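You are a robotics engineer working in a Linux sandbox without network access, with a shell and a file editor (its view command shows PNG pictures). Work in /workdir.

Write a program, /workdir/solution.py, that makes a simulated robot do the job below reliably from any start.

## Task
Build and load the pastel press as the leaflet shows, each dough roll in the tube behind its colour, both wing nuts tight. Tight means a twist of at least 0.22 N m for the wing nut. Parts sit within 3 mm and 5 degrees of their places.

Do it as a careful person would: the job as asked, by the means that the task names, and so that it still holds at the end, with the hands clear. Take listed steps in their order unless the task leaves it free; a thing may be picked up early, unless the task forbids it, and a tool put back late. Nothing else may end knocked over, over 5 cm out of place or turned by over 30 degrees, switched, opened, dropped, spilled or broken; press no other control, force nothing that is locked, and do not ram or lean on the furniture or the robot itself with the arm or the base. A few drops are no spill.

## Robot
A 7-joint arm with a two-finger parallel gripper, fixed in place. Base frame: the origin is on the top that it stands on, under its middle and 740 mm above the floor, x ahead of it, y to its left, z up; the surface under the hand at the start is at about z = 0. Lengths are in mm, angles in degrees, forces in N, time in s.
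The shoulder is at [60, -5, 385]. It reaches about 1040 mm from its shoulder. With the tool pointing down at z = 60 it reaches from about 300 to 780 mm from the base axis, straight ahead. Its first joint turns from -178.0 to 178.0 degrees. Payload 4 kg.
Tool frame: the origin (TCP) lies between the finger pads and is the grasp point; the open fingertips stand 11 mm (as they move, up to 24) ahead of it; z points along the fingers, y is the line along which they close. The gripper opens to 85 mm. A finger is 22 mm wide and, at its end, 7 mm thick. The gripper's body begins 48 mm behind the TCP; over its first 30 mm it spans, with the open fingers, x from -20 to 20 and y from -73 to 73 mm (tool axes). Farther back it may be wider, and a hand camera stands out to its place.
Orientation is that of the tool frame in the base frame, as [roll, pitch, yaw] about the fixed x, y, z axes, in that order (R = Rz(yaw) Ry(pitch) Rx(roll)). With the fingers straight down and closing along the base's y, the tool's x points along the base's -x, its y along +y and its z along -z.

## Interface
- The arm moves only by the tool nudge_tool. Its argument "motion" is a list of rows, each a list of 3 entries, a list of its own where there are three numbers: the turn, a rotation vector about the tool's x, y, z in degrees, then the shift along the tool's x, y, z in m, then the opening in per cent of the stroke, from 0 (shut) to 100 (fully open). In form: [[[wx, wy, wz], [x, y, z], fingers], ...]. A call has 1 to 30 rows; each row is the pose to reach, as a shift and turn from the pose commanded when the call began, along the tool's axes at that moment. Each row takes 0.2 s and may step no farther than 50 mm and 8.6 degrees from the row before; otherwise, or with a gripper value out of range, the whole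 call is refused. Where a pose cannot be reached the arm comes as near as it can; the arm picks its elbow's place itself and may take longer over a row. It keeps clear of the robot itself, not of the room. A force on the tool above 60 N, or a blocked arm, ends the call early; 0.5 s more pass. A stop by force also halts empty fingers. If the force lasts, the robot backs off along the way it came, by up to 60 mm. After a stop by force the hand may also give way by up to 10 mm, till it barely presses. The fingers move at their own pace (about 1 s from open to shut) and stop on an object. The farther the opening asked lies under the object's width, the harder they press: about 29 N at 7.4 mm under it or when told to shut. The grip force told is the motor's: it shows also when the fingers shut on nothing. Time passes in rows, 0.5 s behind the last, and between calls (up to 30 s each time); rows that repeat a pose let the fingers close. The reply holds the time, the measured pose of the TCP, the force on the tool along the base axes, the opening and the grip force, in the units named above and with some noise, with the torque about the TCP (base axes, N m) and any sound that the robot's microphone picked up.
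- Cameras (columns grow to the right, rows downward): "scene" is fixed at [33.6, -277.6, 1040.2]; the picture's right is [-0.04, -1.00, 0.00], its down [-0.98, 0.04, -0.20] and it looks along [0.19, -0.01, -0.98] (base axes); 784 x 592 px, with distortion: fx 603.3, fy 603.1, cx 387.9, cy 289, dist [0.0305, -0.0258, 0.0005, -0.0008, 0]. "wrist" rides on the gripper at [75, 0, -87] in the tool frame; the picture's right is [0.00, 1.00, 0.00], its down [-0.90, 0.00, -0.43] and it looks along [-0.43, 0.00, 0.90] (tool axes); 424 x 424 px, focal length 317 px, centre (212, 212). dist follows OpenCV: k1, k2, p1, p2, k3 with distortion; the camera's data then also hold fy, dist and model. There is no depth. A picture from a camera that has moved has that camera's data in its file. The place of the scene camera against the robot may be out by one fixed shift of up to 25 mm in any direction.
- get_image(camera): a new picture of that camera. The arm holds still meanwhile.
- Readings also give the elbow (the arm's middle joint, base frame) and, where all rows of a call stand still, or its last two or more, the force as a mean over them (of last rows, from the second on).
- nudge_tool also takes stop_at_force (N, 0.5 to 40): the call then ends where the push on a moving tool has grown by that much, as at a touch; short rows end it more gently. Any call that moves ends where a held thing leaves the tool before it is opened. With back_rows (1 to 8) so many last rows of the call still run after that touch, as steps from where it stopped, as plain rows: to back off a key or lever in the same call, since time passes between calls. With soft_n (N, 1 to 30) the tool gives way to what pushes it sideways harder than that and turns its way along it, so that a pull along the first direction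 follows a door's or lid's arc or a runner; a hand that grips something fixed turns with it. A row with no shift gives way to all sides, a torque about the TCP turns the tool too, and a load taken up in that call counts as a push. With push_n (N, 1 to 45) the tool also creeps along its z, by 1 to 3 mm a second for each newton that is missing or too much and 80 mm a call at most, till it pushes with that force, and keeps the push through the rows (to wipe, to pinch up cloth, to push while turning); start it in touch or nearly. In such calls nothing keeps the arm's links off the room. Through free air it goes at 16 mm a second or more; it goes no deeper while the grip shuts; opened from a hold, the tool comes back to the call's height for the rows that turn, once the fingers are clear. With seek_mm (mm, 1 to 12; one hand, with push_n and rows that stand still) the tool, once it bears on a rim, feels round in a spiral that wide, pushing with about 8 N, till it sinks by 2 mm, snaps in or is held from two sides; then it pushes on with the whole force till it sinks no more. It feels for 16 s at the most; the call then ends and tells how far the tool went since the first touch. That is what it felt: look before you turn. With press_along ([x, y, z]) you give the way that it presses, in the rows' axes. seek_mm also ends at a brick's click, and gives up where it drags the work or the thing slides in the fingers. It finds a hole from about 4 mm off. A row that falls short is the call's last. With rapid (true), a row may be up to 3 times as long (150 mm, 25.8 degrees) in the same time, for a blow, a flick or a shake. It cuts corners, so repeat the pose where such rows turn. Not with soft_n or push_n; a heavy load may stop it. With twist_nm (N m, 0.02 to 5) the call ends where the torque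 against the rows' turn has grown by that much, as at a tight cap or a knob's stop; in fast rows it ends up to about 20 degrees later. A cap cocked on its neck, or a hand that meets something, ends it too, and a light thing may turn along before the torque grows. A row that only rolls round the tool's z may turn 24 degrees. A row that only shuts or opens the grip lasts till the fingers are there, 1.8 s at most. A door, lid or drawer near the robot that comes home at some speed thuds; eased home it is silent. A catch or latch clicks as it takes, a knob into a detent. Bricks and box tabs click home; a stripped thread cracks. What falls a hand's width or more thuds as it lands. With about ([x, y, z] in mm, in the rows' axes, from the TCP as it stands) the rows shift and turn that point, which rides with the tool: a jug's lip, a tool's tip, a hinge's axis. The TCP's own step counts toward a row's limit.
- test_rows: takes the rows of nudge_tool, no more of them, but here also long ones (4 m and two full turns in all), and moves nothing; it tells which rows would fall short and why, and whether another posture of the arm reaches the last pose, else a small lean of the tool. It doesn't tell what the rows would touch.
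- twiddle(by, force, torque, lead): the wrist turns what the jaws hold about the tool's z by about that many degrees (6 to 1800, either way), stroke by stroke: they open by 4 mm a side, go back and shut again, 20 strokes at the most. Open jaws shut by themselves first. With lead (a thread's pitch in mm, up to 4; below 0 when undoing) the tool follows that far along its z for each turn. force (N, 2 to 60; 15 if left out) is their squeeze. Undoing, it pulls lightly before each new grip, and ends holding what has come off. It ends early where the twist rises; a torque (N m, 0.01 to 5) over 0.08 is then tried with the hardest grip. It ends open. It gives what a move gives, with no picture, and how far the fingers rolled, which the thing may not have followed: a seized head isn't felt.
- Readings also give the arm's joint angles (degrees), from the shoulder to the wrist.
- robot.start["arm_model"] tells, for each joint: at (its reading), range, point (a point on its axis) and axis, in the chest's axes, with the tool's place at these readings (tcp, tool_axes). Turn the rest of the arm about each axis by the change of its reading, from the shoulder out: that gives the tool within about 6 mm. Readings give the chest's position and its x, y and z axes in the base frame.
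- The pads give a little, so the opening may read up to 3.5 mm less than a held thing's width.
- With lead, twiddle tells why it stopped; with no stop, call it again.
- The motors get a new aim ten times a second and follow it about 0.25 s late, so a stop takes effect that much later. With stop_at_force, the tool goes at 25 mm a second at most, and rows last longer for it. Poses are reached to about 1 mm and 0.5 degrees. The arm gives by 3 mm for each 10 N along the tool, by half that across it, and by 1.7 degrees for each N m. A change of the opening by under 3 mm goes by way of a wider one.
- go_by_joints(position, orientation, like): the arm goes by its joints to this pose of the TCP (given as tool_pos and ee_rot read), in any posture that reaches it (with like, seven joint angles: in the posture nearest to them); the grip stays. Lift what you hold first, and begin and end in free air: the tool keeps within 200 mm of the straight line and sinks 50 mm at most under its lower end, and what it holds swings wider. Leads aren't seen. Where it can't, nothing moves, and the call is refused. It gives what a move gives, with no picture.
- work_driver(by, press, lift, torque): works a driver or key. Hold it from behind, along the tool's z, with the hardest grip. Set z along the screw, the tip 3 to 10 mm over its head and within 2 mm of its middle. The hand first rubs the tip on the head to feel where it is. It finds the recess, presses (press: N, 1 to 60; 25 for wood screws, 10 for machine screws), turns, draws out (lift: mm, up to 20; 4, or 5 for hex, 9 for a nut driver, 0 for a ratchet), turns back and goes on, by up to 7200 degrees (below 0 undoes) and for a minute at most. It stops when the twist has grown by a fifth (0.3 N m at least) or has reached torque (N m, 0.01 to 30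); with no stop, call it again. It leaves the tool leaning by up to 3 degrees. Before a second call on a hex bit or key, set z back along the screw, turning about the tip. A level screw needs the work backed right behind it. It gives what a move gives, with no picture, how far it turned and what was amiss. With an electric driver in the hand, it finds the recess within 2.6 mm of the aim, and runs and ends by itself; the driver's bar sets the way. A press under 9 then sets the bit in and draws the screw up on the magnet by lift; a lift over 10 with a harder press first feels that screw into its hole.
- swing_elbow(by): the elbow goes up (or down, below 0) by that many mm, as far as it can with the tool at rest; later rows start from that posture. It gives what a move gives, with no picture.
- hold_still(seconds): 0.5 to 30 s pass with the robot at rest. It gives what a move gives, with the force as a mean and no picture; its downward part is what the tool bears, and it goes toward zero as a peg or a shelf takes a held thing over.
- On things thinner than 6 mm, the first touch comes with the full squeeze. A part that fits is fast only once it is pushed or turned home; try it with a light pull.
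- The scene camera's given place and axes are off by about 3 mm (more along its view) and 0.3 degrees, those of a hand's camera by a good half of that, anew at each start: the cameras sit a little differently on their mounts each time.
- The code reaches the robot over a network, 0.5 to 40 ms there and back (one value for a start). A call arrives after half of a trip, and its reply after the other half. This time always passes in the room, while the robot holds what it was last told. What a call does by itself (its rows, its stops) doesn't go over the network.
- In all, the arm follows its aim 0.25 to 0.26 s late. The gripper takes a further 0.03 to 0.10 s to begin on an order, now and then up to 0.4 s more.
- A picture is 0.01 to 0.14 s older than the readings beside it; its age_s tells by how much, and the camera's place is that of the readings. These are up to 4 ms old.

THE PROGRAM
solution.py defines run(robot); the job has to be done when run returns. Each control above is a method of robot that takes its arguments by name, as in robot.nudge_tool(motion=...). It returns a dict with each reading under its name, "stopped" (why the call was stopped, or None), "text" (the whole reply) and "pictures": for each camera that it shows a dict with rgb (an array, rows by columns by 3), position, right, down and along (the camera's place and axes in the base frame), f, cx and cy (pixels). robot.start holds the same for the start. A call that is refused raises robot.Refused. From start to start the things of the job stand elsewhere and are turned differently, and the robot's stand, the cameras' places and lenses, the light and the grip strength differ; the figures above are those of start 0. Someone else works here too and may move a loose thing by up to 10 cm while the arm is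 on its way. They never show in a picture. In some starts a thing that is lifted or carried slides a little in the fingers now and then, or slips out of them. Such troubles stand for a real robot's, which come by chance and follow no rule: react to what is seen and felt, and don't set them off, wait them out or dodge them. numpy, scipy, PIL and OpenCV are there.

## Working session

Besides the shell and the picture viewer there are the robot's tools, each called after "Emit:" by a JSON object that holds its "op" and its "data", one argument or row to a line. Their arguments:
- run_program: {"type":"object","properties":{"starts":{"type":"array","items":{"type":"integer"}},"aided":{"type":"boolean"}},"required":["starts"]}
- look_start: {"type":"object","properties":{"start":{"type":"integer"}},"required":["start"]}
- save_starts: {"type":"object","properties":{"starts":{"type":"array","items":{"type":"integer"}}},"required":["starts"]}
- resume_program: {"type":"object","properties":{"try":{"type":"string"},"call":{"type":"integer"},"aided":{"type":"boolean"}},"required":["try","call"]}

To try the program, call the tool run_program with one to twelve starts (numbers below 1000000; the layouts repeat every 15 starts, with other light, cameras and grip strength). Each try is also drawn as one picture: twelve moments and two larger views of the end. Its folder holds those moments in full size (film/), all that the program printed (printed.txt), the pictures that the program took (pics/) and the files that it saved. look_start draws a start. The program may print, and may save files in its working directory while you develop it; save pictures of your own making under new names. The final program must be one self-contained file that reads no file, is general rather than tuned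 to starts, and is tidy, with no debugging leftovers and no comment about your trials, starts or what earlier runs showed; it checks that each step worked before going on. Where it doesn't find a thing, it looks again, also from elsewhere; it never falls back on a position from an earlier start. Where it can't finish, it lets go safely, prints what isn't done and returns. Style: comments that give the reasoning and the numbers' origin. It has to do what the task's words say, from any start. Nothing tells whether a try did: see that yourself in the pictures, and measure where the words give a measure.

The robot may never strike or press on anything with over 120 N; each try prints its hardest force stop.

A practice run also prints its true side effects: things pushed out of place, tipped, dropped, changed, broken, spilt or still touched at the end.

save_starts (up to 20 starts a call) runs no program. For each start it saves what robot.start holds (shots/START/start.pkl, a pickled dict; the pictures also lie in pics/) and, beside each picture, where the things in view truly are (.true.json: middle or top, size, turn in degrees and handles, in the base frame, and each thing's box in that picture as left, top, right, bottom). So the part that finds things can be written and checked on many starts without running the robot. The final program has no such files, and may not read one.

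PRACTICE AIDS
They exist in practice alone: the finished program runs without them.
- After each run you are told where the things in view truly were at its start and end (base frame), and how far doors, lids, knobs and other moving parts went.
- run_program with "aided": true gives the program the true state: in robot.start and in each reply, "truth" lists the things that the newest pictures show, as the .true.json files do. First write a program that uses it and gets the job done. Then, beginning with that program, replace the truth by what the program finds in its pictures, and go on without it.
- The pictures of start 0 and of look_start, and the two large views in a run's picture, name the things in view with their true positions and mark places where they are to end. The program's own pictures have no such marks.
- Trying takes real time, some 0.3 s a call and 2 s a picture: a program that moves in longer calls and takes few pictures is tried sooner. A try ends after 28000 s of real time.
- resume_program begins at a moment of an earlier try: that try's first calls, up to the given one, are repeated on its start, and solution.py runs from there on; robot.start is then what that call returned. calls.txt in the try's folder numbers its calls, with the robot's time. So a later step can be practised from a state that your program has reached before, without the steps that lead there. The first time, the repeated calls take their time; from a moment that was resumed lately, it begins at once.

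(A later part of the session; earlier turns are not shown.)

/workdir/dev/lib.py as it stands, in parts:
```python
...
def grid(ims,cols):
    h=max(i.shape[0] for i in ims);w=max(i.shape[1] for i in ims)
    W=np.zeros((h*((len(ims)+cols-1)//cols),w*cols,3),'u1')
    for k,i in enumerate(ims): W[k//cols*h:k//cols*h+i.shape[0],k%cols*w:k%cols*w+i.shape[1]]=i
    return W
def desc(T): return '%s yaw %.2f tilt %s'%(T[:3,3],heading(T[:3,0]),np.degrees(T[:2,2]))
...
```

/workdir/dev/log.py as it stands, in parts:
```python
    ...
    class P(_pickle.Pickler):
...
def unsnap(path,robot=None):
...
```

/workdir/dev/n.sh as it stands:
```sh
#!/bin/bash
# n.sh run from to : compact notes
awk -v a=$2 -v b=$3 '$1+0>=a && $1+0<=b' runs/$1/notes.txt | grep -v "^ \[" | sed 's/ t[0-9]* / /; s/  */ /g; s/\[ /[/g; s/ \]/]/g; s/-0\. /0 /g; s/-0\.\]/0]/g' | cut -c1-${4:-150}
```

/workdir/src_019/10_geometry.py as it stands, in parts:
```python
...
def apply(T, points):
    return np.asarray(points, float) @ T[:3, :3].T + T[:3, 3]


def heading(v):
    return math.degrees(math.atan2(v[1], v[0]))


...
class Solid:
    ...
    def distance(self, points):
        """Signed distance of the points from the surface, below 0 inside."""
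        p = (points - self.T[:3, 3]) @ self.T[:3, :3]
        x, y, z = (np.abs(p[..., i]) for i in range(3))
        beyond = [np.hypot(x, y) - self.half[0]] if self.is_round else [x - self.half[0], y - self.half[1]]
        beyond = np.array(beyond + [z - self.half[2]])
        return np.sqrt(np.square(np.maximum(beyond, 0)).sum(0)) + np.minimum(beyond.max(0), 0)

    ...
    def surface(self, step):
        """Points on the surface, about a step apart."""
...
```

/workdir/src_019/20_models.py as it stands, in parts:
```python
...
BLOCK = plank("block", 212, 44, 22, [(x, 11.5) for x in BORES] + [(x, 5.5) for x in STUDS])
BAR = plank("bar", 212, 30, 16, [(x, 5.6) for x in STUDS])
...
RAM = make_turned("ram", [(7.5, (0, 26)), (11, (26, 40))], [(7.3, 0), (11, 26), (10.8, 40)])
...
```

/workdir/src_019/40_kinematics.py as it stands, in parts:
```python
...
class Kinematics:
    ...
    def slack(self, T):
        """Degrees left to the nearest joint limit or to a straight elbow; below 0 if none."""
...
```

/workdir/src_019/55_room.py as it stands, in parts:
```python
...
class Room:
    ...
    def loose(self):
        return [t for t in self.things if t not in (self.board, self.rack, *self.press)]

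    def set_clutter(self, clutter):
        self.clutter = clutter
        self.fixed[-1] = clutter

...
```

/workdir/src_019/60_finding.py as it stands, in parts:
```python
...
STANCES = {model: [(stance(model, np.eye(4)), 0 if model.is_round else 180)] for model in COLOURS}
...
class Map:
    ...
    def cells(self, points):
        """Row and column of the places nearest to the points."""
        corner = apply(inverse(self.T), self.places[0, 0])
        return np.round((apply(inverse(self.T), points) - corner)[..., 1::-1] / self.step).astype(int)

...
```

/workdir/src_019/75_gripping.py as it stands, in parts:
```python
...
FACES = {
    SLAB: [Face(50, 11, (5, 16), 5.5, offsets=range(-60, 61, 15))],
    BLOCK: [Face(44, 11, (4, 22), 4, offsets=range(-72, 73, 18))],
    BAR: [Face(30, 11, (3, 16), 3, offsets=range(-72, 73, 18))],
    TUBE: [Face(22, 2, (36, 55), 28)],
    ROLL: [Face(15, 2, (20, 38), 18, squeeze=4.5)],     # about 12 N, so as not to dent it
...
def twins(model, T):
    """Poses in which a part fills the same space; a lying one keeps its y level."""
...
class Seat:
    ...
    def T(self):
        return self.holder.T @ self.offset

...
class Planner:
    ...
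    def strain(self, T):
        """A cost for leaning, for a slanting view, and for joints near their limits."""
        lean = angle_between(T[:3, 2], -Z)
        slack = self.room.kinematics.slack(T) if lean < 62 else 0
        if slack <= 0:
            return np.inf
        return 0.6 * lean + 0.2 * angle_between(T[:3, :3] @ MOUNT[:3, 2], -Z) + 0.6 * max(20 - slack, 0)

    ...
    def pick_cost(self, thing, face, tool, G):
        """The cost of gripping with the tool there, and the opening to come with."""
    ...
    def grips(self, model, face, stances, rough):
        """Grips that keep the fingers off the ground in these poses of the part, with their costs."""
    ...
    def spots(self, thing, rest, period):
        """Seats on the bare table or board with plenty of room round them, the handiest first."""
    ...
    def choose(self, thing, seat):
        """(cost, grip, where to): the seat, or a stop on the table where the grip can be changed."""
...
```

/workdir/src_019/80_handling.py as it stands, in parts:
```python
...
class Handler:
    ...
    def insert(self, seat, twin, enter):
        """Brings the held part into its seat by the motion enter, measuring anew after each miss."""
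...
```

View /workdir/v/l0.png

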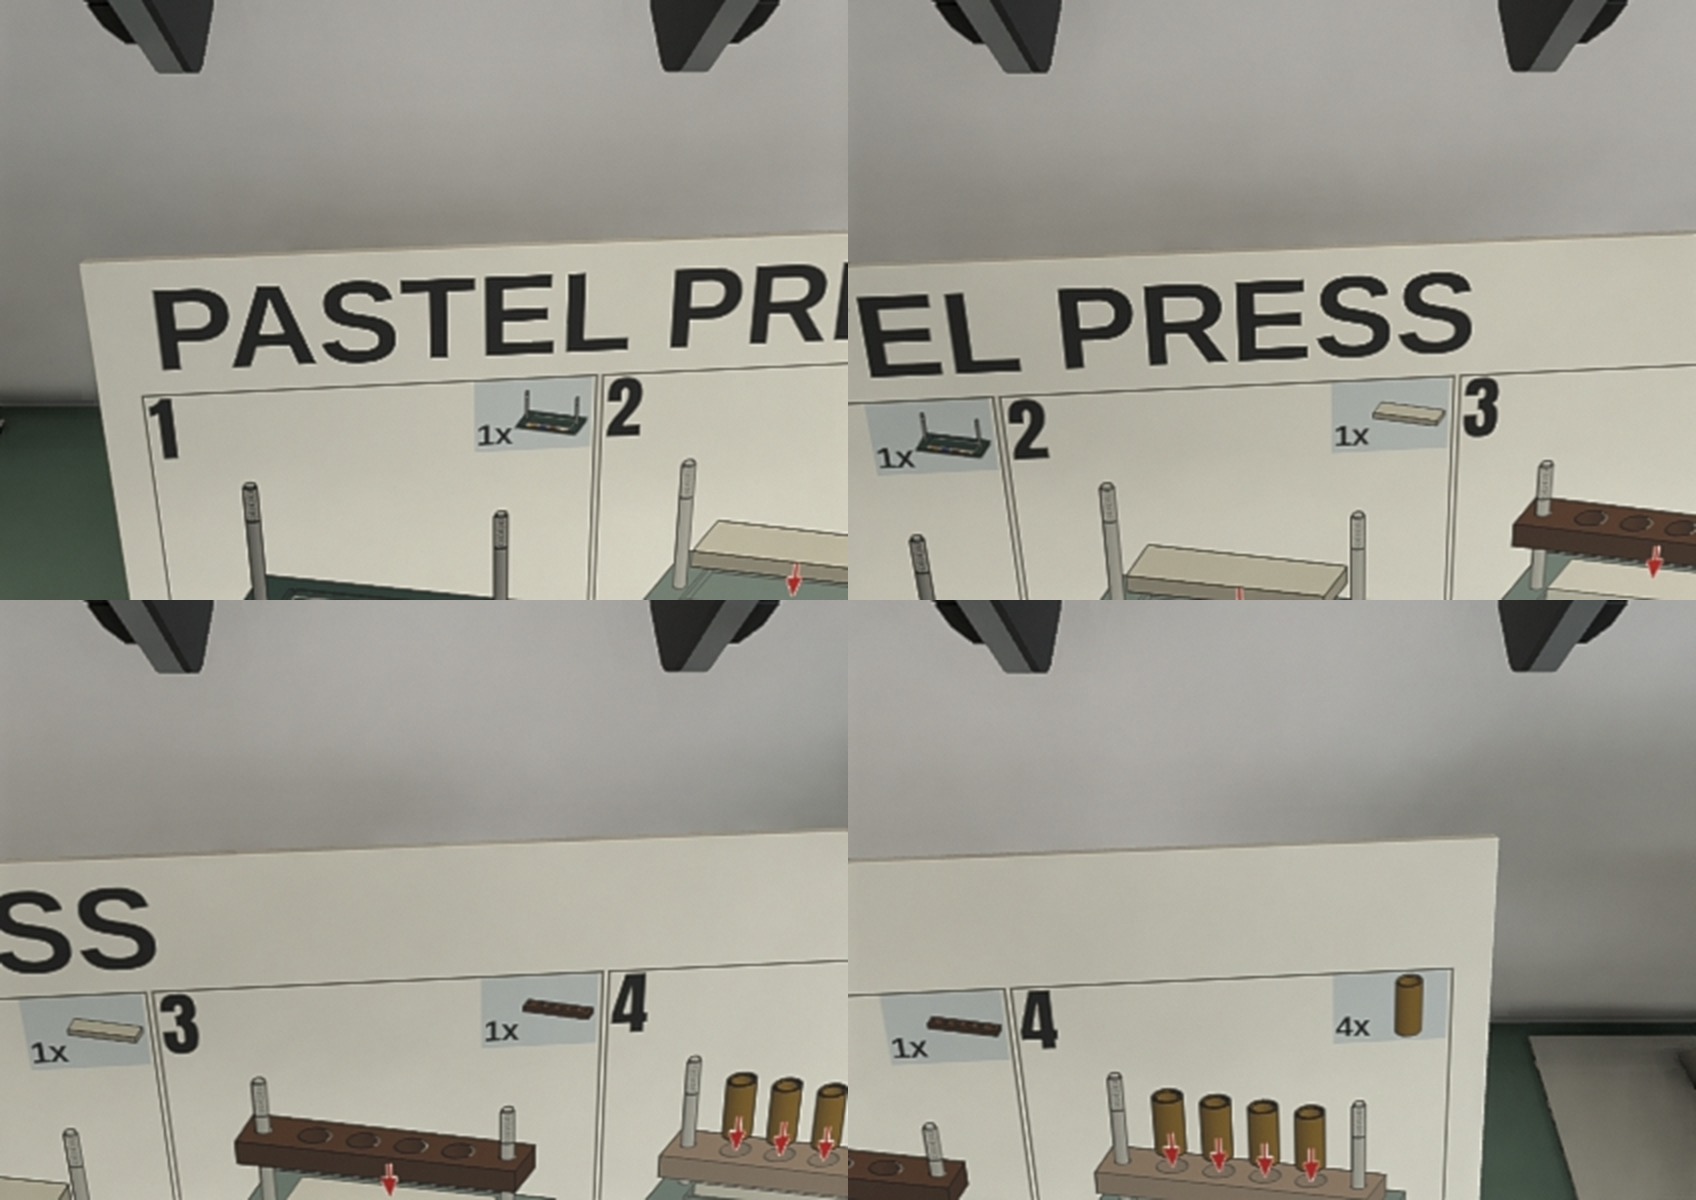

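```bash
cd /workdir && dev/n.sh 019_start72 135 160 150 | head -16; echo ...; dev/n.sh 019_start72 415 470 150 | head -40; ls runs/019_start72 | grep "snap\|survey" | tr '\n' ' '; cat dev/log.py | head -80; cat src/62_clutter.py
```

```text
139 straighten [4.9 47.4 -93. 128.2 27.6 53.9 66.2]
152 measure press 0.86 [333.66 126.14 5.34] yaw 75.80 tilt [0.02 -2.53] [0.18 -0.25 0.23 0.02 -0.06 0.03]
152 found block 0.68 [45.27 261.83 8.] yaw -0.00 tilt [-0.01 -0.01]
152 missing [] []
152 -- block 101.99 False [[-0.74 -0.12 -0.66]
155 hover block 0.65 [-0.31 0.52 0.05 0.01 0.02 -0.03] T[0. -0.3 -0.1] t0
159 closed 45.90 [0.43 -0.22 0.28] [-0.08 -0.15 -0.26 -0.04 0.21 -0.14]
160 gripped 0.81 0.81 [0.04 1.09 0.28 -0.01 -0.16 -0.19] T[0.2 1. -1.] t0
...
415 in hand 0.59 0.59 [-0.01 -0.29 0.57 0.11 -0.02 0.] T[0.6 0.7 0.8] t2
415 press 0.83 [0.27 0.3 0.11] T[-0.1 0.2 0.3] t3
415 holder [0. -0.08 0. 0. 0. 0.01]
420 down -1.21 False [-0.7 -0.4 1.] [-0.41 -0.18]
424 press 0.74 [-0.14 0.03 -0.03] T[0.1 -0.1 0.3] t3
424 check ram 0.55 [-0.17 0.53 -0.01 0 0 -0.01] T[0.9 -0.3 0] t3
424 -- ram inf True None
424 TROUBLE the ram can't be gripped where it is 
426 press 0.78 [-0.04 0.05 0.01] T[0.2 0. 0.3] t3
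428 press 0.77 [-0.29 -0.22 -0.05] T[0.3 0.1 0.3] t3
428 check ram 0.07 [-0.48 0.6 -2.7 -0.6 0.54 0.01] T[-7.8 -36.3 1.1] t3
436 straighten [22.5 19.4 -53.1 126.7 -16.1 36.3 89.5]
447 straighten [75.4 28.4 43.4 115.4 -13.6 50. 64.8]
452 measure press 0.85 [333.56 125.99 5.54] yaw 75.74 tilt [0.01 -2.51] [0.25 0.35 0.22 -0.02 0.01 -0.03]
452 found ram 0.75 [644.14 438.04 -0.07] yaw -0.02 tilt [0 0]
452 missing [] []
452 -- ram 22.80 True [[0.17 0. -0.98]
455 hover ram 0.73 [-0.15 0.14 0.02 -0.01 0.01 0] T[0 -0.1 0.1] t0
459 closed 21.80 [-0.15 0.12 0.15] [-0.18 0.82 -0.11 0.29 0.21 0.08]
460 gripped 0.63 0.63 [-0.22 0.1 0.01 0.01 -0.06 0.] T[0.3 -0.5 0.2] t0
461 lifted 21.80 [-0.06 0.01 0.28] [-0.03 -0.03 -0.01]
464 in hand 0.57 0.57 [-0.01 -0.02 0.27 -0.01 -0.02 0] T[0.5 -0.3 0.2] t3
464 press 0.75 [-0.04 0.21 0.05] T[0.4 0.1 0.] t3
464 holder [-0.79 -0.27 0.04 0. 0 0.]
469 down -1.11 False [0.3 -0.3 0.7] [-0.55 -0.17]
s0022_survey.jpg s0102_survey.jpg s0152_survey.jpg s0452_survey.jpg snap0000_step.pkl snap0022_step.pkl snap0102_step.pkl snap0125_nogrip.pkl snap0125_step.pkl snap0152_step.pkl snap0193_step.pkl snap0216_step.pkl snap0239_step.pkl snap0259_step.pkl snap0279_step.pkl snap0299_step.pkl snap0318_step.pkl snap0339_step.pkl snap0361_step.pkl snap0381_step.pkl snap0404_step.pkl snap0424_nogrip.pkl snap0424_step.pkl snap0452_step.pkl snap0475_step.pkl snap0499_step.pkl snap0527_step.pkl snap0555_step.pkl 

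# ---- development only ----
import pickle as _pickle, time as _time, os as _os, traceback as _tb
np.set_printoptions(precision=2,suppress=True,linewidth=200)
_S={'n':0,'t':0,'k':0}
def desc(T): return '%s yaw %.2f tilt %s'%(T[:3,3],heading(T[:3,0]),np.degrees(T[:2,2]))
def note(*a):
    with open('notes.txt','a') as f: print(_S['n'],'t%.0f'%_S['t'],*[('%.2f'%x if isinstance(x,float) else x) for x in a],file=f)
def truly(thing):
    c=[t for t in _S.get('truth',[]) if thing.model.name in t['name'] and (thing.colour or '') in t['name']]
    if not c: return 'T?'
    t=min(c,key=lambda t:np.linalg.norm(thing.middle-t['centre']))
    return 'T%s t%d'%((t['centre']-thing.middle).round(1),t['tilt'])
def wrong(thing):
    c=[t for t in _S.get('all',{}).values() if thing.model.name in t['name'] and (thing.colour or '') in t['name']]
    return bool(c) and min(np.linalg.norm(thing.middle-t['centre']) for t in c)>4
def show(tag,views,things):
    views=views if isinstance(views,list) else [views]; ims=[]
    for v in views:
        s=2; im=cv2.resize(np.clip(v.rgb,0,255).astype('u1'),None,fx=s,fy=s,interpolation=cv2.INTER_CUBIC)
        for t in things:
            P,px,n=v.contour(t.model,t.T,[q for u in things if u is not t for q in u.solids()])
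            if not len(P): continue
            o,w=v.find_edges(px,n,1.5)
            for p,oo,ww in zip(px,o,w):
                q=np.round((p+0.5)*s-0.5).astype(int)
                im[q[1]:q[1]+2,q[0]:q[0]+2]=(0,255,0) if ww>0 and abs(oo)<0.5 else ((255,255,0) if ww>0 and abs(oo)<1.2 else (255,0,0))
        ims.append(im)
    if ims:
        while len(ims)>3 and len(ims)%3: ims.append(0*ims[0])
        cv2.imwrite('s%04d_%s.jpg'%(_S['n'],tag),np.vstack([np.hstack(ims[i:i+3]) for i in range(0,len(ims),3)])[...,::-1])
def _names():
    d={id(v):('g',k) for k,v in globals().items() if isinstance(v,Model) or (isinstance(v,type) and v.__module__==Model.__module__)}
    d.update({id(f):('f',m.name,i) for m,fs in FACES.items() for i,f in enumerate(fs)}); return d
def snap(tag,extra):
    job=_S['job']; names=_names(); names[id(job.arm.robot)]=('r',); job.planner.memory,keep={},job.planner.memory
    class P(_pickle.Pickler):
        def persistent_id(s,o): return names.get(id(o))
    c=job.room.clutter; lens=job.arm.lens; job.arm.lens=Camera(lens.T,lens.focal,lens.centre,lens.size)
    import gzip
    with gzip.open('snap%04d_%s.pkl'%(_S['n'],tag),'wb',1) as f:
        if c: cl,c.clearance=c.clearance,c.clearance.astype('f2')
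        P(f).dump((job,extra))
        if c: c.clearance=cl
    job.planner.memory=keep; job.arm.lens=lens
def unsnap(path,robot=None):
    import gzip
    class U(_pickle.Unpickler):
        def persistent_load(s,p):
            return robot if p[0]=='r' else globals()[p[1]] if p[0]=='g' else [fs for m,fs in FACES.items() if m.name==p[1]][0][p[2]]
    job,extra=U(gzip.open(path)).load()
    if job.room.clutter: job.room.clutter.clearance=job.room.clutter.clearance.astype(float)
    _S['job']=job
    return job,extra
def resumed(job): return job
class _Log:
    def __init__(s,r):
        s._r=r; s.start=r.start; s.Refused=r.Refused; s.f=open('log.pkl','wb'); s.txt=open('log.txt','w')
        s._put('start',{},r.start)
    def _put(s,name,kw,rep):
        _pickle.dump((_S['n'],name,kw,rep),s.f); s.f.flush(); _S['t']=rep.get('t',_S['t']); _S['truth']=rep.get('truth') or _S.get('truth',[])
        _S.setdefault('all',{}).update({(t['name'],tuple(t['centre'])):t for t in _S['truth']})
        k={a:b for a,b in kw.items() if a!='motion'}
        if 'motion' in kw: k['rows']=len(kw['motion']); m=kw['motion'][-1]; k['last']=[np.round(m[0],1).tolist(),np.round(np.array(m[1])*1000,2).tolist(),round(m[2],1)]
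        t=' | '.join(l for l in rep['text'].split('\n') if not l.startswith(('chest','elbow','joints allow')))
        print(_S['n'],name,k,'=>',t,file=s.txt,flush=True)
    def __getattr__(s,name):
        f=getattr(s._r,name)
        def g(**kw):
            if _time.time()-_S.setdefault('t0',_time.time())>5200: _S['t0']+=200; raise RuntimeError('dev time limit')
            try: rep=f(**kw)
            except s.Refused as e:
                _S['n']+=1; print(_S['n'],name,'REFUSED',e,file=s.txt,flush=True); raise
            _S['n']+=1; s._put(name,kw,rep); return rep
        return g
_run=run
RESUME=None
def run(robot):
    t0=_time.time(); c0=_time.process_time()


class Clutter:
    """What else stands on the table, such as leaflets and cloths: whatever hides its green in all views."""

    radius = 3000.0

    def __init__(self, views, room):
        self.T = room.board.T
        self.grid = Map(self.T, (-840, 840), (-600, 350), 6)
        self.is_trusted = True
        ground = np.zeros(self.grid.places.shape[:2], bool)
        if room.clutter and room.clutter.is_trusted:
            ground |= room.clutter.ground
        for view in views:
            pixels = view.project(self.grid.places)
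            known = cv2.dilate(view.cover(STAND + room.solids()), np.ones((7, 7)))
            bare = np.maximum(view.likeness(("green",)), known) * (1 - view.cover(view.hand))
            ground |= view.inside(pixels) & (view.sample(pixels, bare) > 0.5)
        # Green in a leaflet's drawings is no table, and a stain of paint is no obstacle.
        self.ground = ndimage.binary_closing(ndimage.binary_opening(ground, iterations=1), iterations=3)
        y = apply(inverse(self.T), self.grid.places)[..., 1]
        # Behind the board stand leaflets that lean back at 50 degrees, up to 250 mm; a heap of cloth is 70.
        behind = np.cumsum(~self.ground & (y > 135), 0) > 0
        depth = ndimage.maximum_filter1d(np.cumsum(behind, 0) * self.grid.step, 9, axis=1)
        heights = np.maximum(np.minimum(1.35 * depth, 270), 70 * (~self.ground & (y <= 135)))
        # The distance to it from each cell: within each layer first, then through the layers below.
        beside = np.array([cv2.distanceTransform((heights <= z).astype(np.uint8), cv2.DIST_L2, 5).clip(0, 99)
                           for z in range(0, 330, self.grid.step)])
        layers = [np.hypot(beside[k::-1], np.arange(k + 1.0, dtype=np.float32)[:, None, None]).min(0)
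                  for k in range(len(beside))]
        self.clearance = (np.dstack(layers) - 0.5) * self.grid.step

    def distance(self, points):
        cells = np.c_[self.grid.cells(points), np.round(points[:, 2] / self.grid.step).astype(int)]
        return self.clearance[tuple(np.clip(cells, 0, np.array(self.clearance.shape) - 1).T)]

    def is_bare(self, points):
        """Whether the table or the board was seen under each point."""
        return self.ground[tuple(np.clip(self.grid.cells(points), 0, np.array(self.ground.shape) - 1).T)]
```

```bash
cd /workdir && cat dev/lib.py | head -30; cat > /tmp/cl.py <<'E'
import sys; sys.path.insert(0,'/workdir/dev')
from lib import *
ims=[]
for n in ('0022_step','0125_nogrip','0424_nogrip','0452_step'):
    job,extra=unsnap('/workdir/runs/019_start72/snap%s.pkl'%n)
    c=job.room.clutter
    im=np.dstack([c.ground*200]*3).astype('u1')
    im[c.clearance[:,:,2]<0]=(200,0,0)
    for t in job.room.things:
        for p in c.grid.cells(apply(t.T,t.model.surface[::3])): im[p[0],p[1]]=(0,0,255)
    ims.append(cv2.resize(im[::-1],None,fx=2,fy=2,interpolation=0))
cv2.imwrite('/workdir/v/a.png',np.vstack([np.hstack(ims[:2]),np.hstack(ims[2:])])[...,::-1])
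E
python3 /tmp/cl.py
```

```text
import glob,pickle,sys
for f in sorted(glob.glob('/workdir/src/[0-9]*.py')): exec(compile(open(f).read(),f,'exec'))
exec(open('/workdir/dev/log.py').read())
_snap=snap
def note(*a): pass
def show(*a): pass
def snap(*a): pass
np.set_printoptions(precision=2,suppress=True,linewidth=200)
def L(f): return pickle.load(open(f,'rb'))
def save(f,im): cv2.imwrite(f,np.clip(im,0,255).astype('u1')[...,::-1])
def draw(v,things,s=2,others=(),crop=None,label=None):
    im=cv2.resize(np.clip(v.rgb,0,255).astype('u1'),None,fx=s,fy=s,interpolation=cv2.INTER_CUBIC)
    allp=[]
    for t in things:
        ot=[q for u in things if u is not t for q in u.solids()]+list(others)
        P,px,n=v.contour(t.model,t.T,ot)
        if not len(P): continue
        allp.append(px)
        o,w=v.find_edges(px,n,1.5)
        for p,oo,ww in zip(px,o,w):
            q=np.round((p+0.5)*s-0.5).astype(int)
            c=(0,255,0) if ww>0 and abs(oo)<0.5 else ((255,255,0) if ww>0 and abs(oo)<1.2 else (255,0,0))
            im[q[1]:q[1]+1+(s>2),q[0]:q[0]+1+(s>2)]=c
    if crop:
        c=v.project(things[0].middle)*s; h=crop*s//2
        im=np.pad(im,((h*2,h*2),(h*2,h*2),(0,0)))
        c=np.clip(c,-h,424*s+h).astype(int)+2*h
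        im=im[c[1]-h:c[1]+h,c[0]-h:c[0]+h].copy()
    if label: cv2.putText(im,label,(3,12),0,0.45,(255,0,255))
    return im
```

View /workdir/v/a.png

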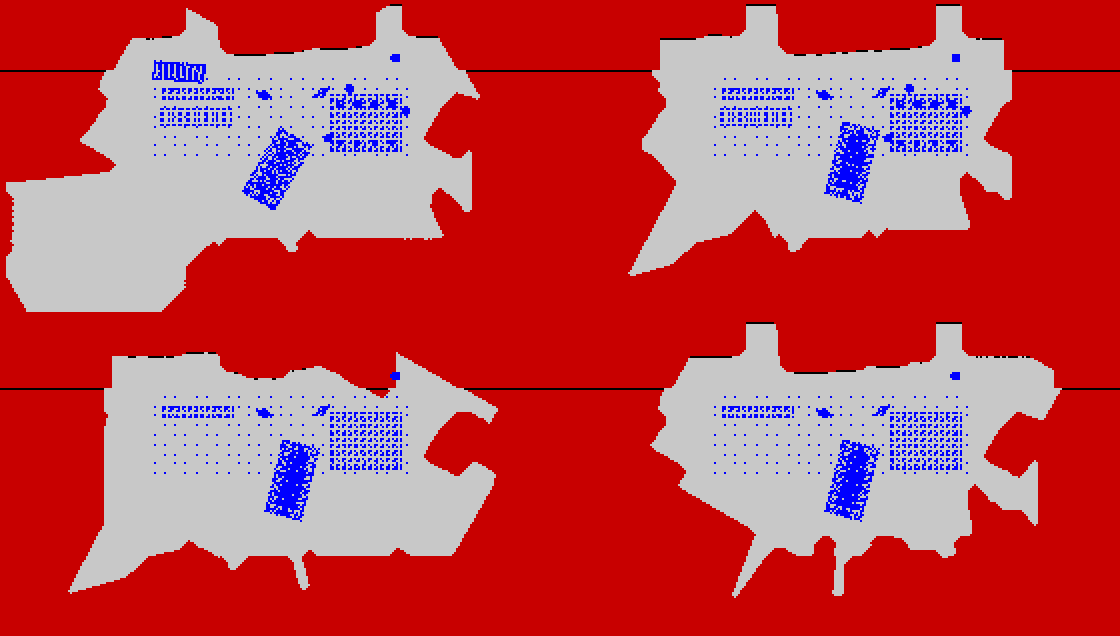

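```bash
cd /workdir && cat > /tmp/cl2.py <<'E'
import sys,time; sys.path.insert(0,'/workdir/dev')
from lib import *
first=unsnap('/workdir/runs/019_start72/snap0022_step.pkl')[0].room.clutter
for n in ('0125_step','0424_step'):
    for use in (0,1):
        job,extra=unsnap('/workdir/runs/019_start72/snap%s.pkl'%n)
        if use: job.room.clutter=first
        t=time.time()
        try:
            thing,grip,stop=job.choose(); print(n,use,thing,thing.T[:3,3],grip.G[:3,2:].T.ravel(),stop.part,time.time()-t)
        except Trouble as e: print(n,use,e,time.time()-t)
E
python3 /tmp/cl2.py; cat src/55_room.py src/40_kinematics.py
```

```text
0125_step 0 the block can't be gripped where it is 6.592788219451904
0125_step 1 the block can't be gripped where it is 5.341263771057129
0424_step 0 the ram can't be gripped where it is 6.560657978057861
0424_step 1 the ram can't be gripped where it is 8.083054065704346
# ---------------------------------------------------------------------------
# The room: what stands where, whether the hand fits, and ways from pose to pose.
# ---------------------------------------------------------------------------

SAFE_LEVEL = BOARD_TOP + STUD_TOP + 25    # over the studs, wherever the press may have been put

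# The robot's own stand: plate, pedestal, pole with its flange, and the arm's column.
STAND = [box((-95, 122), (-133, 217), (67, 101)), cylinder(113, (0, 67)),
         cylinder(45, (100, 1500), -58, 170), cylinder(50, (100, 440), 60, 0)]
TABLE = box((-3000, 3000), (-3000, 3000), (-100, 0))
# In the board's frame. Till they are seen, leaflets are taken to lean back from 50 mm behind it all along.
WALL = box((-1500, 1500), (345, 500), (0, 1500))
LEAFLETS = box((-1500, 1500), (0, 340), (-250, 0)).moved(shift(0, 165, 0) @ turn(X, 53))


def clustered(points, spare):
    """The points and their spare room in bunches of 12 neighbours, with a ball round each bunch."""
    bunches, pending = [], [np.arange(len(points))]
    while pending:
        members = pending.pop()
        if len(members) <= 12:
            bunches.append(np.resize(members, 12))
        else:
            order = members[np.argsort(points[members, np.ptp(points[members], axis=0).argmax()])]
            pending += np.split(order, [12 * -(-len(order) // 24)])
    points, spare = points[bunches], spare[bunches]
    middles = points.mean(1)
    return points, spare, middles, (np.linalg.norm(points - middles[:, None], axis=2) + spare).max(1)


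@lru_cache(maxsize=None)
def hand_bunches(opening):
    fingers = np.vstack([s.surface(4.5) for s in finger_solids(opening)])
    body = np.vstack([s.surface(10.0 if s.half[2] < 50 else 25.0) for s in body_solids(opening)])
    # The body's measures are less sure than the fingers', and its points lie farther apart: 4 mm spare.
    return clustered(np.vstack([fingers, body]), np.r_[np.zeros(len(fingers)), np.full(len(body), 4.0)])


@lru_cache(maxsize=None)
def part_bunches(model):
    return clustered(model.surface, np.zeros(len(model.surface)))


class Load:
    """The hand at one opening and what it holds, as bunches of points in the tool frame."""

    def __init__(self, opening, thing=None, grip=None):
        self.thing, bunches = thing, hand_bunches(round(opening))
        if thing is not None:
            points, spare, middles, radii = part_bunches(thing.model)
            carried = apply(inverse(grip), points), spare, apply(inverse(grip), middles), radii
            bunches = map(np.concatenate, zip(bunches, carried))
        self.points, self.spare, self.middles, self.radii = bunches

    def lowest(self, T):
        return (self.points.reshape(-1, 3) @ T[2, :3]).min() + T[2, 3]


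class Room:
    def __init__(self, kinematics):
        self.kinematics = kinematics
        self.fixed = STAND + [TABLE]
        self.things = []
        self.board = self.rack = self.clutter = None
        self.press = []         # the base, and the parts that have been put on it

    def set_board(self, T):
        """Begins an empty room round a board at T."""
        self.board, self.rack = Thing(BOARD, T), Thing(RACK, T @ RACK_PLACE)
        self.things, self.press = [self.board, self.rack], []
        self.fixed = STAND + [TABLE, WALL.moved(T), LEAFLETS.moved(T)]

    def add(self, thing):
        self.things.append(thing)
        if thing.model is BASE:
            self.press = [thing]

    def forget(self, thing):
        self.things = [t for t in self.things if t is not thing]
        self.press = [t for t in self.press if t is not thing]

    def loose(self):
        return [t for t in self.things if t not in (self.board, self.rack, *self.press)]

    def set_clutter(self, clutter):
        self.clutter = clutter
        self.fixed[-1] = clutter

    def move_press(self, T):
        motion = T @ inverse(self.press[0].T)
        for thing in self.press:
            thing.T = motion @ thing.T

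    def levels(self, points, *but):
        """The height of what lies under each point, be it the table or a flat part."""
        heights = np.zeros(len(points))
        for thing in self.things:
            if thing not in but and thing.model.radius > 40:
                slab = thing.solids()[0]
                x, y, z = (slab.T[:3, i] for i in range(3))
                top = slab.T[:3, 3] + z * np.sign(z[2]) * slab.half[2]
                level = top[2] - (points - top)[:, :2] @ z[:2] / z[2]
                on = np.c_[points[:, :2], level] - top
                over = (np.abs(on @ x) < slab.half[0]) & (np.abs(on @ y) < slab.half[1])
                heights = np.where(over, np.maximum(heights, level), heights)
        return heights

    def in_rack(self, thing):
        """Whether the thing stands in one of the rack's holes, which go right through."""
        if abs(thing.T[2, 2]) < 0.9 or thing.model.name not in RACK_ROWS:
            return False
        x, y, _ = np.abs(apply(inverse(self.rack.T), thing.middle))
        return np.hypot(np.abs(x - np.array(RACK_COLUMNS)).min(), min(y, abs(y - RACK_ROWS["tube"]))) < 6

    def rack_top(self, thing):
        return self.rack.solids() if self.in_rack(thing) else []

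    def solids(self, *but):
        return [s for t in self.things if t not in but for s in t.solids()]

    def gaps(self, poses, load, but, reach):
        """The room between the load at these poses and each solid that comes within reach of it."""
        poses = np.array(poses)
        axes, places = poses[:, :3, :3].transpose(0, 2, 1), poses[:, None, :3, 3]
        middles = load.middles @ axes + places
        flat = np.ascontiguousarray(middles.reshape(-1, 3).T)
        low, high, radii = flat.min(1), flat.max(1), np.tile(load.radii, len(poses))
        for solid in self.fixed + self.solids(load.thing, *but):
            middle = solid.T[:3, 3]
            outside = np.maximum(np.maximum(low - middle, middle - high), 0)
            if math.sqrt(outside @ outside) < solid.radius + reach + 30:
                i, k = np.divmod(np.flatnonzero(solid.distance(flat.T) - radii < reach), len(load.radii))
                if len(i):
                    points = load.points[k] @ axes[i] + places[i]
                    yield (solid.distance(points.reshape(-1, 3)) - load.spare[k].ravel()).min()

    def gap(self, T, load, *but):
        """The room round the load, up to 10 mm."""
        return min([10, *self.gaps([T], load, but, 10)])

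    def clear(self, poses, load, margin, *but):
        return all(gap >= margin for gap in self.gaps(poses, load, but, margin))

    def free(self, poses, load, margin, *but, slack=0):
        return all(self.kinematics.slack(T) > slack for T in poses) and self.clear(poses, load, margin, *but)

    def swing(self, A, B, step):
        """Poses from A to B with the joints turning evenly, which keeps them within their limits."""
        a, b = self.kinematics.shape(A), self.kinematics.shape(B)
        if a is None or b is None:
            return straight(A, B, step)
        fine = [self.kinematics.tool(q) for q in np.linspace(a, b, 12)]
        longest = max(max(np.linalg.norm(move) / step, np.linalg.norm(rotation) / 7.5)
                      for move, rotation in map(difference, fine, fine[1:]))
        return [self.kinematics.tool(q) for q in np.linspace(a, b, int(11 * longest) + 2)[1:]]

    def way_up(self, T, load, level=SAFE_LEVEL):
        """Corners of a way from T to where the load is over that level, or None."""
        rise = level - load.lowest(T)
        if rise <= 0:
            return [T]
        # A pose that is already too near something, or a limit, may be left in any way that is no worse.
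        margin, slack = min(self.gap(T, load), 8) - 1, min(self.kinematics.slack(T) - 1, 0)
        outward = heading(T[:3, 3] - self.kinematics.shoulder)
        # Straight up; else slanting, as close to the shoulder or far from it; else out from under
        # something first.
        for level_first, aside in ((0, 0), (0, 50), (0, 110), (1, 40), (1, 90), (1, 150)):
            for bearing in (0, 180, 45, -45, 90, -90, 135, -135)[:8 if aside else 1]:
                side = pose(apply(turn(Z, outward + bearing), aside * X))
                corners = [T] + [side @ T] * level_first + [shift(0, 0, rise) @ side @ T]
                legs = (straight(A, B, 14) for A, B in zip(corners, corners[1:]))
                if (self.free(corners[-1:], load, 10, slack=slack)
                        and all(self.free(leg, load, margin, slack=slack) for leg in legs)):
                    return corners
        return None

    def way_across(self, A, B, load):
        """Corners of a way between two high poses, or None."""
        routes, a, b = [[A, B]], self.kinematics.shape(A), self.kinematics.shape(B)
        if a and b:
            # A wide swing may graze the wall or the stand's pole: then the arm is drawn in on the way.
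            drawn_in = self.kinematics.tool([(a[0] + b[0]) / 2, 10, 100, 70, 0, (a[5] + b[5]) / 2])
            C, D = (self.kinematics.tool([0.75 * q[0], *q[1:]]) for q in (a, b))
            routes += [[A, drawn_in, B], [A, C, drawn_in, B], [A, drawn_in, D, B]]
        margin = min(self.gap(A, load) - 1, 8)
        for corners in routes:
            if all(self.clear(self.swing(C, D, 25), load, margin) for C, D in zip(corners, corners[1:])):
                return corners
        return None

    def way(self, A, B, load, step):
        """Poses from A to B that keep the load clear of everything, or None."""
        if difference(A, B)[0] @ difference(A, B)[0] < 150 ** 2 or min(load.lowest(A), load.lowest(B)) > SAFE_LEVEL:
            direct = self.swing(A, B, 20)
            if self.clear(direct, load, 12):
                return self.swing(A, B, step)
        for level in SAFE_LEVEL + np.array([0, 60, 120]):
            up, down = self.way_up(A, load, level), self.way_up(B, load, level)
            across = up and down and self.way_across(up[-1], down[-1], load)
            if across:
                # The arm cuts corners by what it lags, a row or two, so each corner is held.
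                poses = [P for C, D in zip(up, up[1:]) for P in straight(C, D, 25) + [D]]
                poses += [P for C, D in zip(across, across[1:]) for P in self.swing(C, D, step) + [D]]
                return poses + [P for C, D in zip(down[::-1], down[-2::-1]) for P in straight(C, D, 25) + [D]]
        return None


# ---------------------------------------------------------------------------
# The arm's geometry, for judging poses and ways before they are tried.
# ---------------------------------------------------------------------------

class Kinematics:
    """The arm with its elbow straight up (third joint at 0), which has a closed-form solution."""

    def __init__(self, model, chest):
        self.range = np.array(model["range"], float)
        points, axes = np.array(model["point"]) + chest, unit(np.array(model["axis"]))
        tool = pose(np.array(model["tcp"]) + chest, np.array(model["tool_axes"]).T)
        # Turn every joint back to 0, where the arm stands straight up.
        T, upright = np.eye(4), []
        for point, axis, reading in zip(points, axes, model["at"]):
            upright.append(apply(T, point))
            T = T @ pose(point) @ turn(axis, -reading) @ pose(-point)
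        tool = T @ tool
        self.shoulder = np.array([*upright[0][:2], upright[1][2]])
        self.upper_arm = upright[3][2] - upright[1][2]
        self.forearm = upright[5][2] - upright[3][2]
        self.hand = tool[2, 3] - upright[5][2]
        self.sideways = upright[5][1] - upright[0][1]
        self.flange = turn(Z, heading(tool[:3, 0]))

    def joints(self, T):
        """Joint angles for a tool pose, or None where the arm is too short or too long for it."""
        shape = self.shape(T)
        if shape is None:
            return None
        bearing, pitch, elbow, ahead, aside, twist = shape
        fifth, sixth = self.wrist(ahead, aside)
        return np.array([bearing, pitch, 0, elbow, fifth, sixth, twist - fifth])

    @staticmethod
    def wrist(ahead, aside):
        """The fifth and sixth joints for a bend of the wrist."""
        way, bend = heading((ahead, aside)), math.hypot(ahead, aside)
        if abs(way) > 115:
            way, bend = way - math.copysign(180, way), -bend
        # A slight bend to the side is made by swinging the elbow, not by whirling the fifth joint.
        return way * min(abs(bend) / 20, 1), bend

    def shape(self, T):
        """The angles of shoulder and elbow, the wrist's bend ahead and aside, and its twist.

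        Unlike the joints, these change smoothly where the wrist is straight.
        """
        x, y, z = (T[:3, 3] - self.hand * T[:3, 2] - self.shoulder).tolist()
        out = math.sqrt(max(x * x + y * y - self.sideways ** 2, 1.0))
        a, b = self.upper_arm, self.forearm
        cosine = (out * out + z * z - a * a - b * b) / (2 * a * b)
        if abs(cosine) >= 1:
            return None
        elbow = math.acos(cosine)
        pitch = math.atan2(out, z) - math.atan2(b * math.sin(elbow), a + b * cosine)
        bearing = math.atan2(y, x) - math.atan2(self.sideways, out)
        c, s, C, S = math.cos(bearing), math.sin(bearing), math.cos(pitch + elbow), math.sin(pitch + elbow)
        forearm = np.array([[C * c, C * s, -S], [-s, c, 0], [S * c, S * s, C]])
        R = (forearm @ T[:3, :3] @ self.flange[:3, :3].T).tolist()
        sine = math.hypot(R[0][2], R[1][2]) + 1e-9
        scale = heading((R[2][2], sine)) / sine
        ahead, aside = R[0][2] * scale, -R[1][2] * scale
        fifth = self.wrist(ahead, aside)[0]
        last = (heading((R[0][0] + R[1][1], R[0][1] - R[1][0])) - fifth + 180) % 360 - 180
        return [math.degrees(bearing), math.degrees(pitch), math.degrees(elbow), ahead, aside, fifth + last]

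    def tool(self, shape):
        bearing, pitch, elbow, ahead, aside, twist = shape
        T = pose(self.shoulder) @ turn(Z, bearing) @ turn(Y, pitch) @ shift(0, self.sideways, self.upper_arm)
        T = T @ turn(Y, elbow) @ shift(0, 0, self.forearm) @ turn((aside, ahead, 0))
        return T @ turn(Z, -twist) @ shift(0, 0, self.hand) @ self.flange

    def slack(self, T):
        """Degrees left to the nearest joint limit or to a straight elbow; below 0 if none."""
        q = self.joints(T)
        if q is None:
            return -90.0
        # Near full stretch 20 degrees of the elbow are only 11 mm; a folded one gives 5 mm a degree.
        # From 85 degrees on, the elbow has to dodge the stand's pole, which uses up range of the last joint.
        dodge = max(q[0] - 85, 0)
        return min(150 + q[0], 0.4 * (135 - q[0]), q[3] - 20, 3 * (self.range[3, 1] - 2 - q[3]),
                   self.range[5, 1] - 6 - abs(q[5]), self.range[6, 1] - 8 - abs(q[6]) - 2 * dodge)

    def centred(self, T):
        """The tool's pose rolled so that the last joint is in the middle of its range."""
        joints = self.joints(T)
        return T if joints is None else T @ turn(Z, joints[6])
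```

```bash
cd /workdir && cat > /tmp/cl2.py <<'E'
import sys,time; sys.path.insert(0,'/workdir/dev')
from lib import *
for n,m in (('0022_step',BLOCK),('0125_step',BLOCK),('0152_step',BLOCK),('0022_step',RAM),('0424_step',RAM),('0452_step',RAM)):
    job,extra=unsnap('/workdir/runs/019_start72/snap%s.pkl'%n)
    for t in job.room.loose():
        if t.model is m and (m is BLOCK or t.T[1,3]>400): print(n,t,desc(t.T),'clutter',job.room.clutter.distance(apply(t.T,t.model.surface)).min().round(1))
    if m is BLOCK: print('    ',[(str(t),desc(t.T)) for t in job.room.loose() if t.model is BAR])
E
python3 /tmp/cl2.py
```

```text
0022_step block [ 44.84 262.05   7.78] yaw 0.02 tilt [-0.04 -0.12] clutter 159.0
     [('bar', '[ 49.99 331.91   7.44] yaw -0.02 tilt [-0.03 -0.03]')]
0125_step block [ 45.18 261.91   7.92] yaw 0.00 tilt [-0.03  0.01] clutter 159.0
     [('bar', '[ 50.15 331.95   7.57] yaw -0.01 tilt [ 0.02 -0.02]')]
0152_step block [ 45.27 261.83   8.  ] yaw -0.00 tilt [-0.01 -0.01] clutter 150.5
     [('bar', '[ 50.17 331.64   7.88] yaw 0.05 tilt [ 0.01 -0.  ]')]
0022_step ram [644.28 438.25  -0.17] yaw -0.01 tilt [ 0.   -0.01] clutter 60.7
0424_step ram [644.19 437.81  -0.21] yaw -0.01 tilt [-0.   -0.01] clutter -3.0
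0452_step ram [644.14 438.04  -0.07] yaw -0.02 tilt [-0. -0.] clutter 56.2
```

```bash
cd /workdir && cat > /tmp/cl2.py <<'E'
import sys,time; sys.path.insert(0,'/workdir/dev')
from lib import *
first=unsnap('/workdir/runs/019_start72/snap0022_step.pkl')[0].room.clutter
for n in ('0125_step','0424_step'):
    for use in (1,):
        job,extra=unsnap('/workdir/runs/019_start72/snap%s.pkl'%n)
        if use: job.room.set_clutter(first)
        t=time.time()
        try:
            thing,grip,stop=job.choose(); print(n,use,thing,thing.T[:3,3],grip.G[:3,2:].T.ravel(),stop.part,time.time()-t)
        except Trouble as e: print(n,use,e,time.time()-t)
# how many grips there are on the block
for n in ('0125_step','0152_step'):
    job,extra=unsnap('/workdir/runs/019_start72/snap%s.pkl'%n)
    b=[t for t in job.room.loose() if t.model is BLOCK][0]; P=job.planner; face=FACES[BLOCK][0]
    ok=[]
    for cost,G in P.grips(BLOCK,face,(b.T,),True):
        for T in twins(BLOCK,b.T):
            if P.strain(T@G)<np.inf:
                c,o=P.pick_cost(b,face,T@G,G)
                if o: ok.append((round(cost+P.strain(T@G)+c),(T@G)[:3,2].round(2),(T@G)[:3,3].round(0),round(job.room.kinematics.slack(T@G),1)))
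    print(n,len(ok)); [print('  ',o) for o in sorted(ok,key=lambda o:o[0])[:6]]
    print('  stops',[(s.T[:3,3].round(0).tolist(),round(heading(s.T[:3,0]))) for s in P.spots(b,*STANCES[BLOCK][0])])
E
python3 /tmp/cl2.py
```

```text
0125_step 1 block [ 45.18 261.91   7.92] [-0.74 -0.12 -0.66 81.27  4.03 30.2 ] None 6.52118182182312
0424_step 1 ram [644.19 437.81  -0.21] [ 0.17  0.   -0.98 -3.01  0.   50.04] ram 1.0666236877441406
0125_step 5
   (108, array([-0.64, -0.  , -0.77]), array([126., 262.,  38.]), np.float64(36.2))
   (112, array([-0.74, -0.  , -0.67]), array([123., 262.,  37.]), np.float64(37.3))
   (119, array([-0.74, -0.07, -0.67]), array([126., 264.,  37.]), np.float64(36.5))
   (132, array([-0.74, -0.12, -0.66]), array([126., 266.,  38.]), np.float64(5.4))
   (133, array([-0.74, -0.12, -0.66]), array([126., 266.,  38.]), np.float64(35.8))
  stops [([500.0, 41.0, 0.0], 35), ([-139.0, 342.0, 0.0], -98), ([-160.0, 262.0, 0.0], -89), ([160.0, 262.0, 8.0], 178)]
0152_step 5
   (108, array([-0.64,  0.  , -0.77]), array([126., 262.,  38.]), np.float64(36.2))
   (112, array([-0.74,  0.  , -0.67]), array([123., 262.,  37.]), np.float64(37.4))
   (119, array([-0.74, -0.07, -0.67]), array([127., 264.,  37.]), np.float64(36.5))
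   (132, array([-0.74, -0.12, -0.66]), array([127., 266.,  38.]), np.float64(5.4))
   (133, array([-0.74, -0.12, -0.66]), array([127., 266.,  38.]), np.float64(35.9))
  stops [([500.0, 21.0, 0.0], 32), ([-139.0, 342.0, 0.0], -98), ([580.0, 21.0, 0.0], 2), ([580.0, 21.0, 0.0], 32), ([580.0, 21.0, 0.0], 152), ([540.0, 81.0, 0.0], 9), ([-160.0, 262.0, 0.0], -89)]
```

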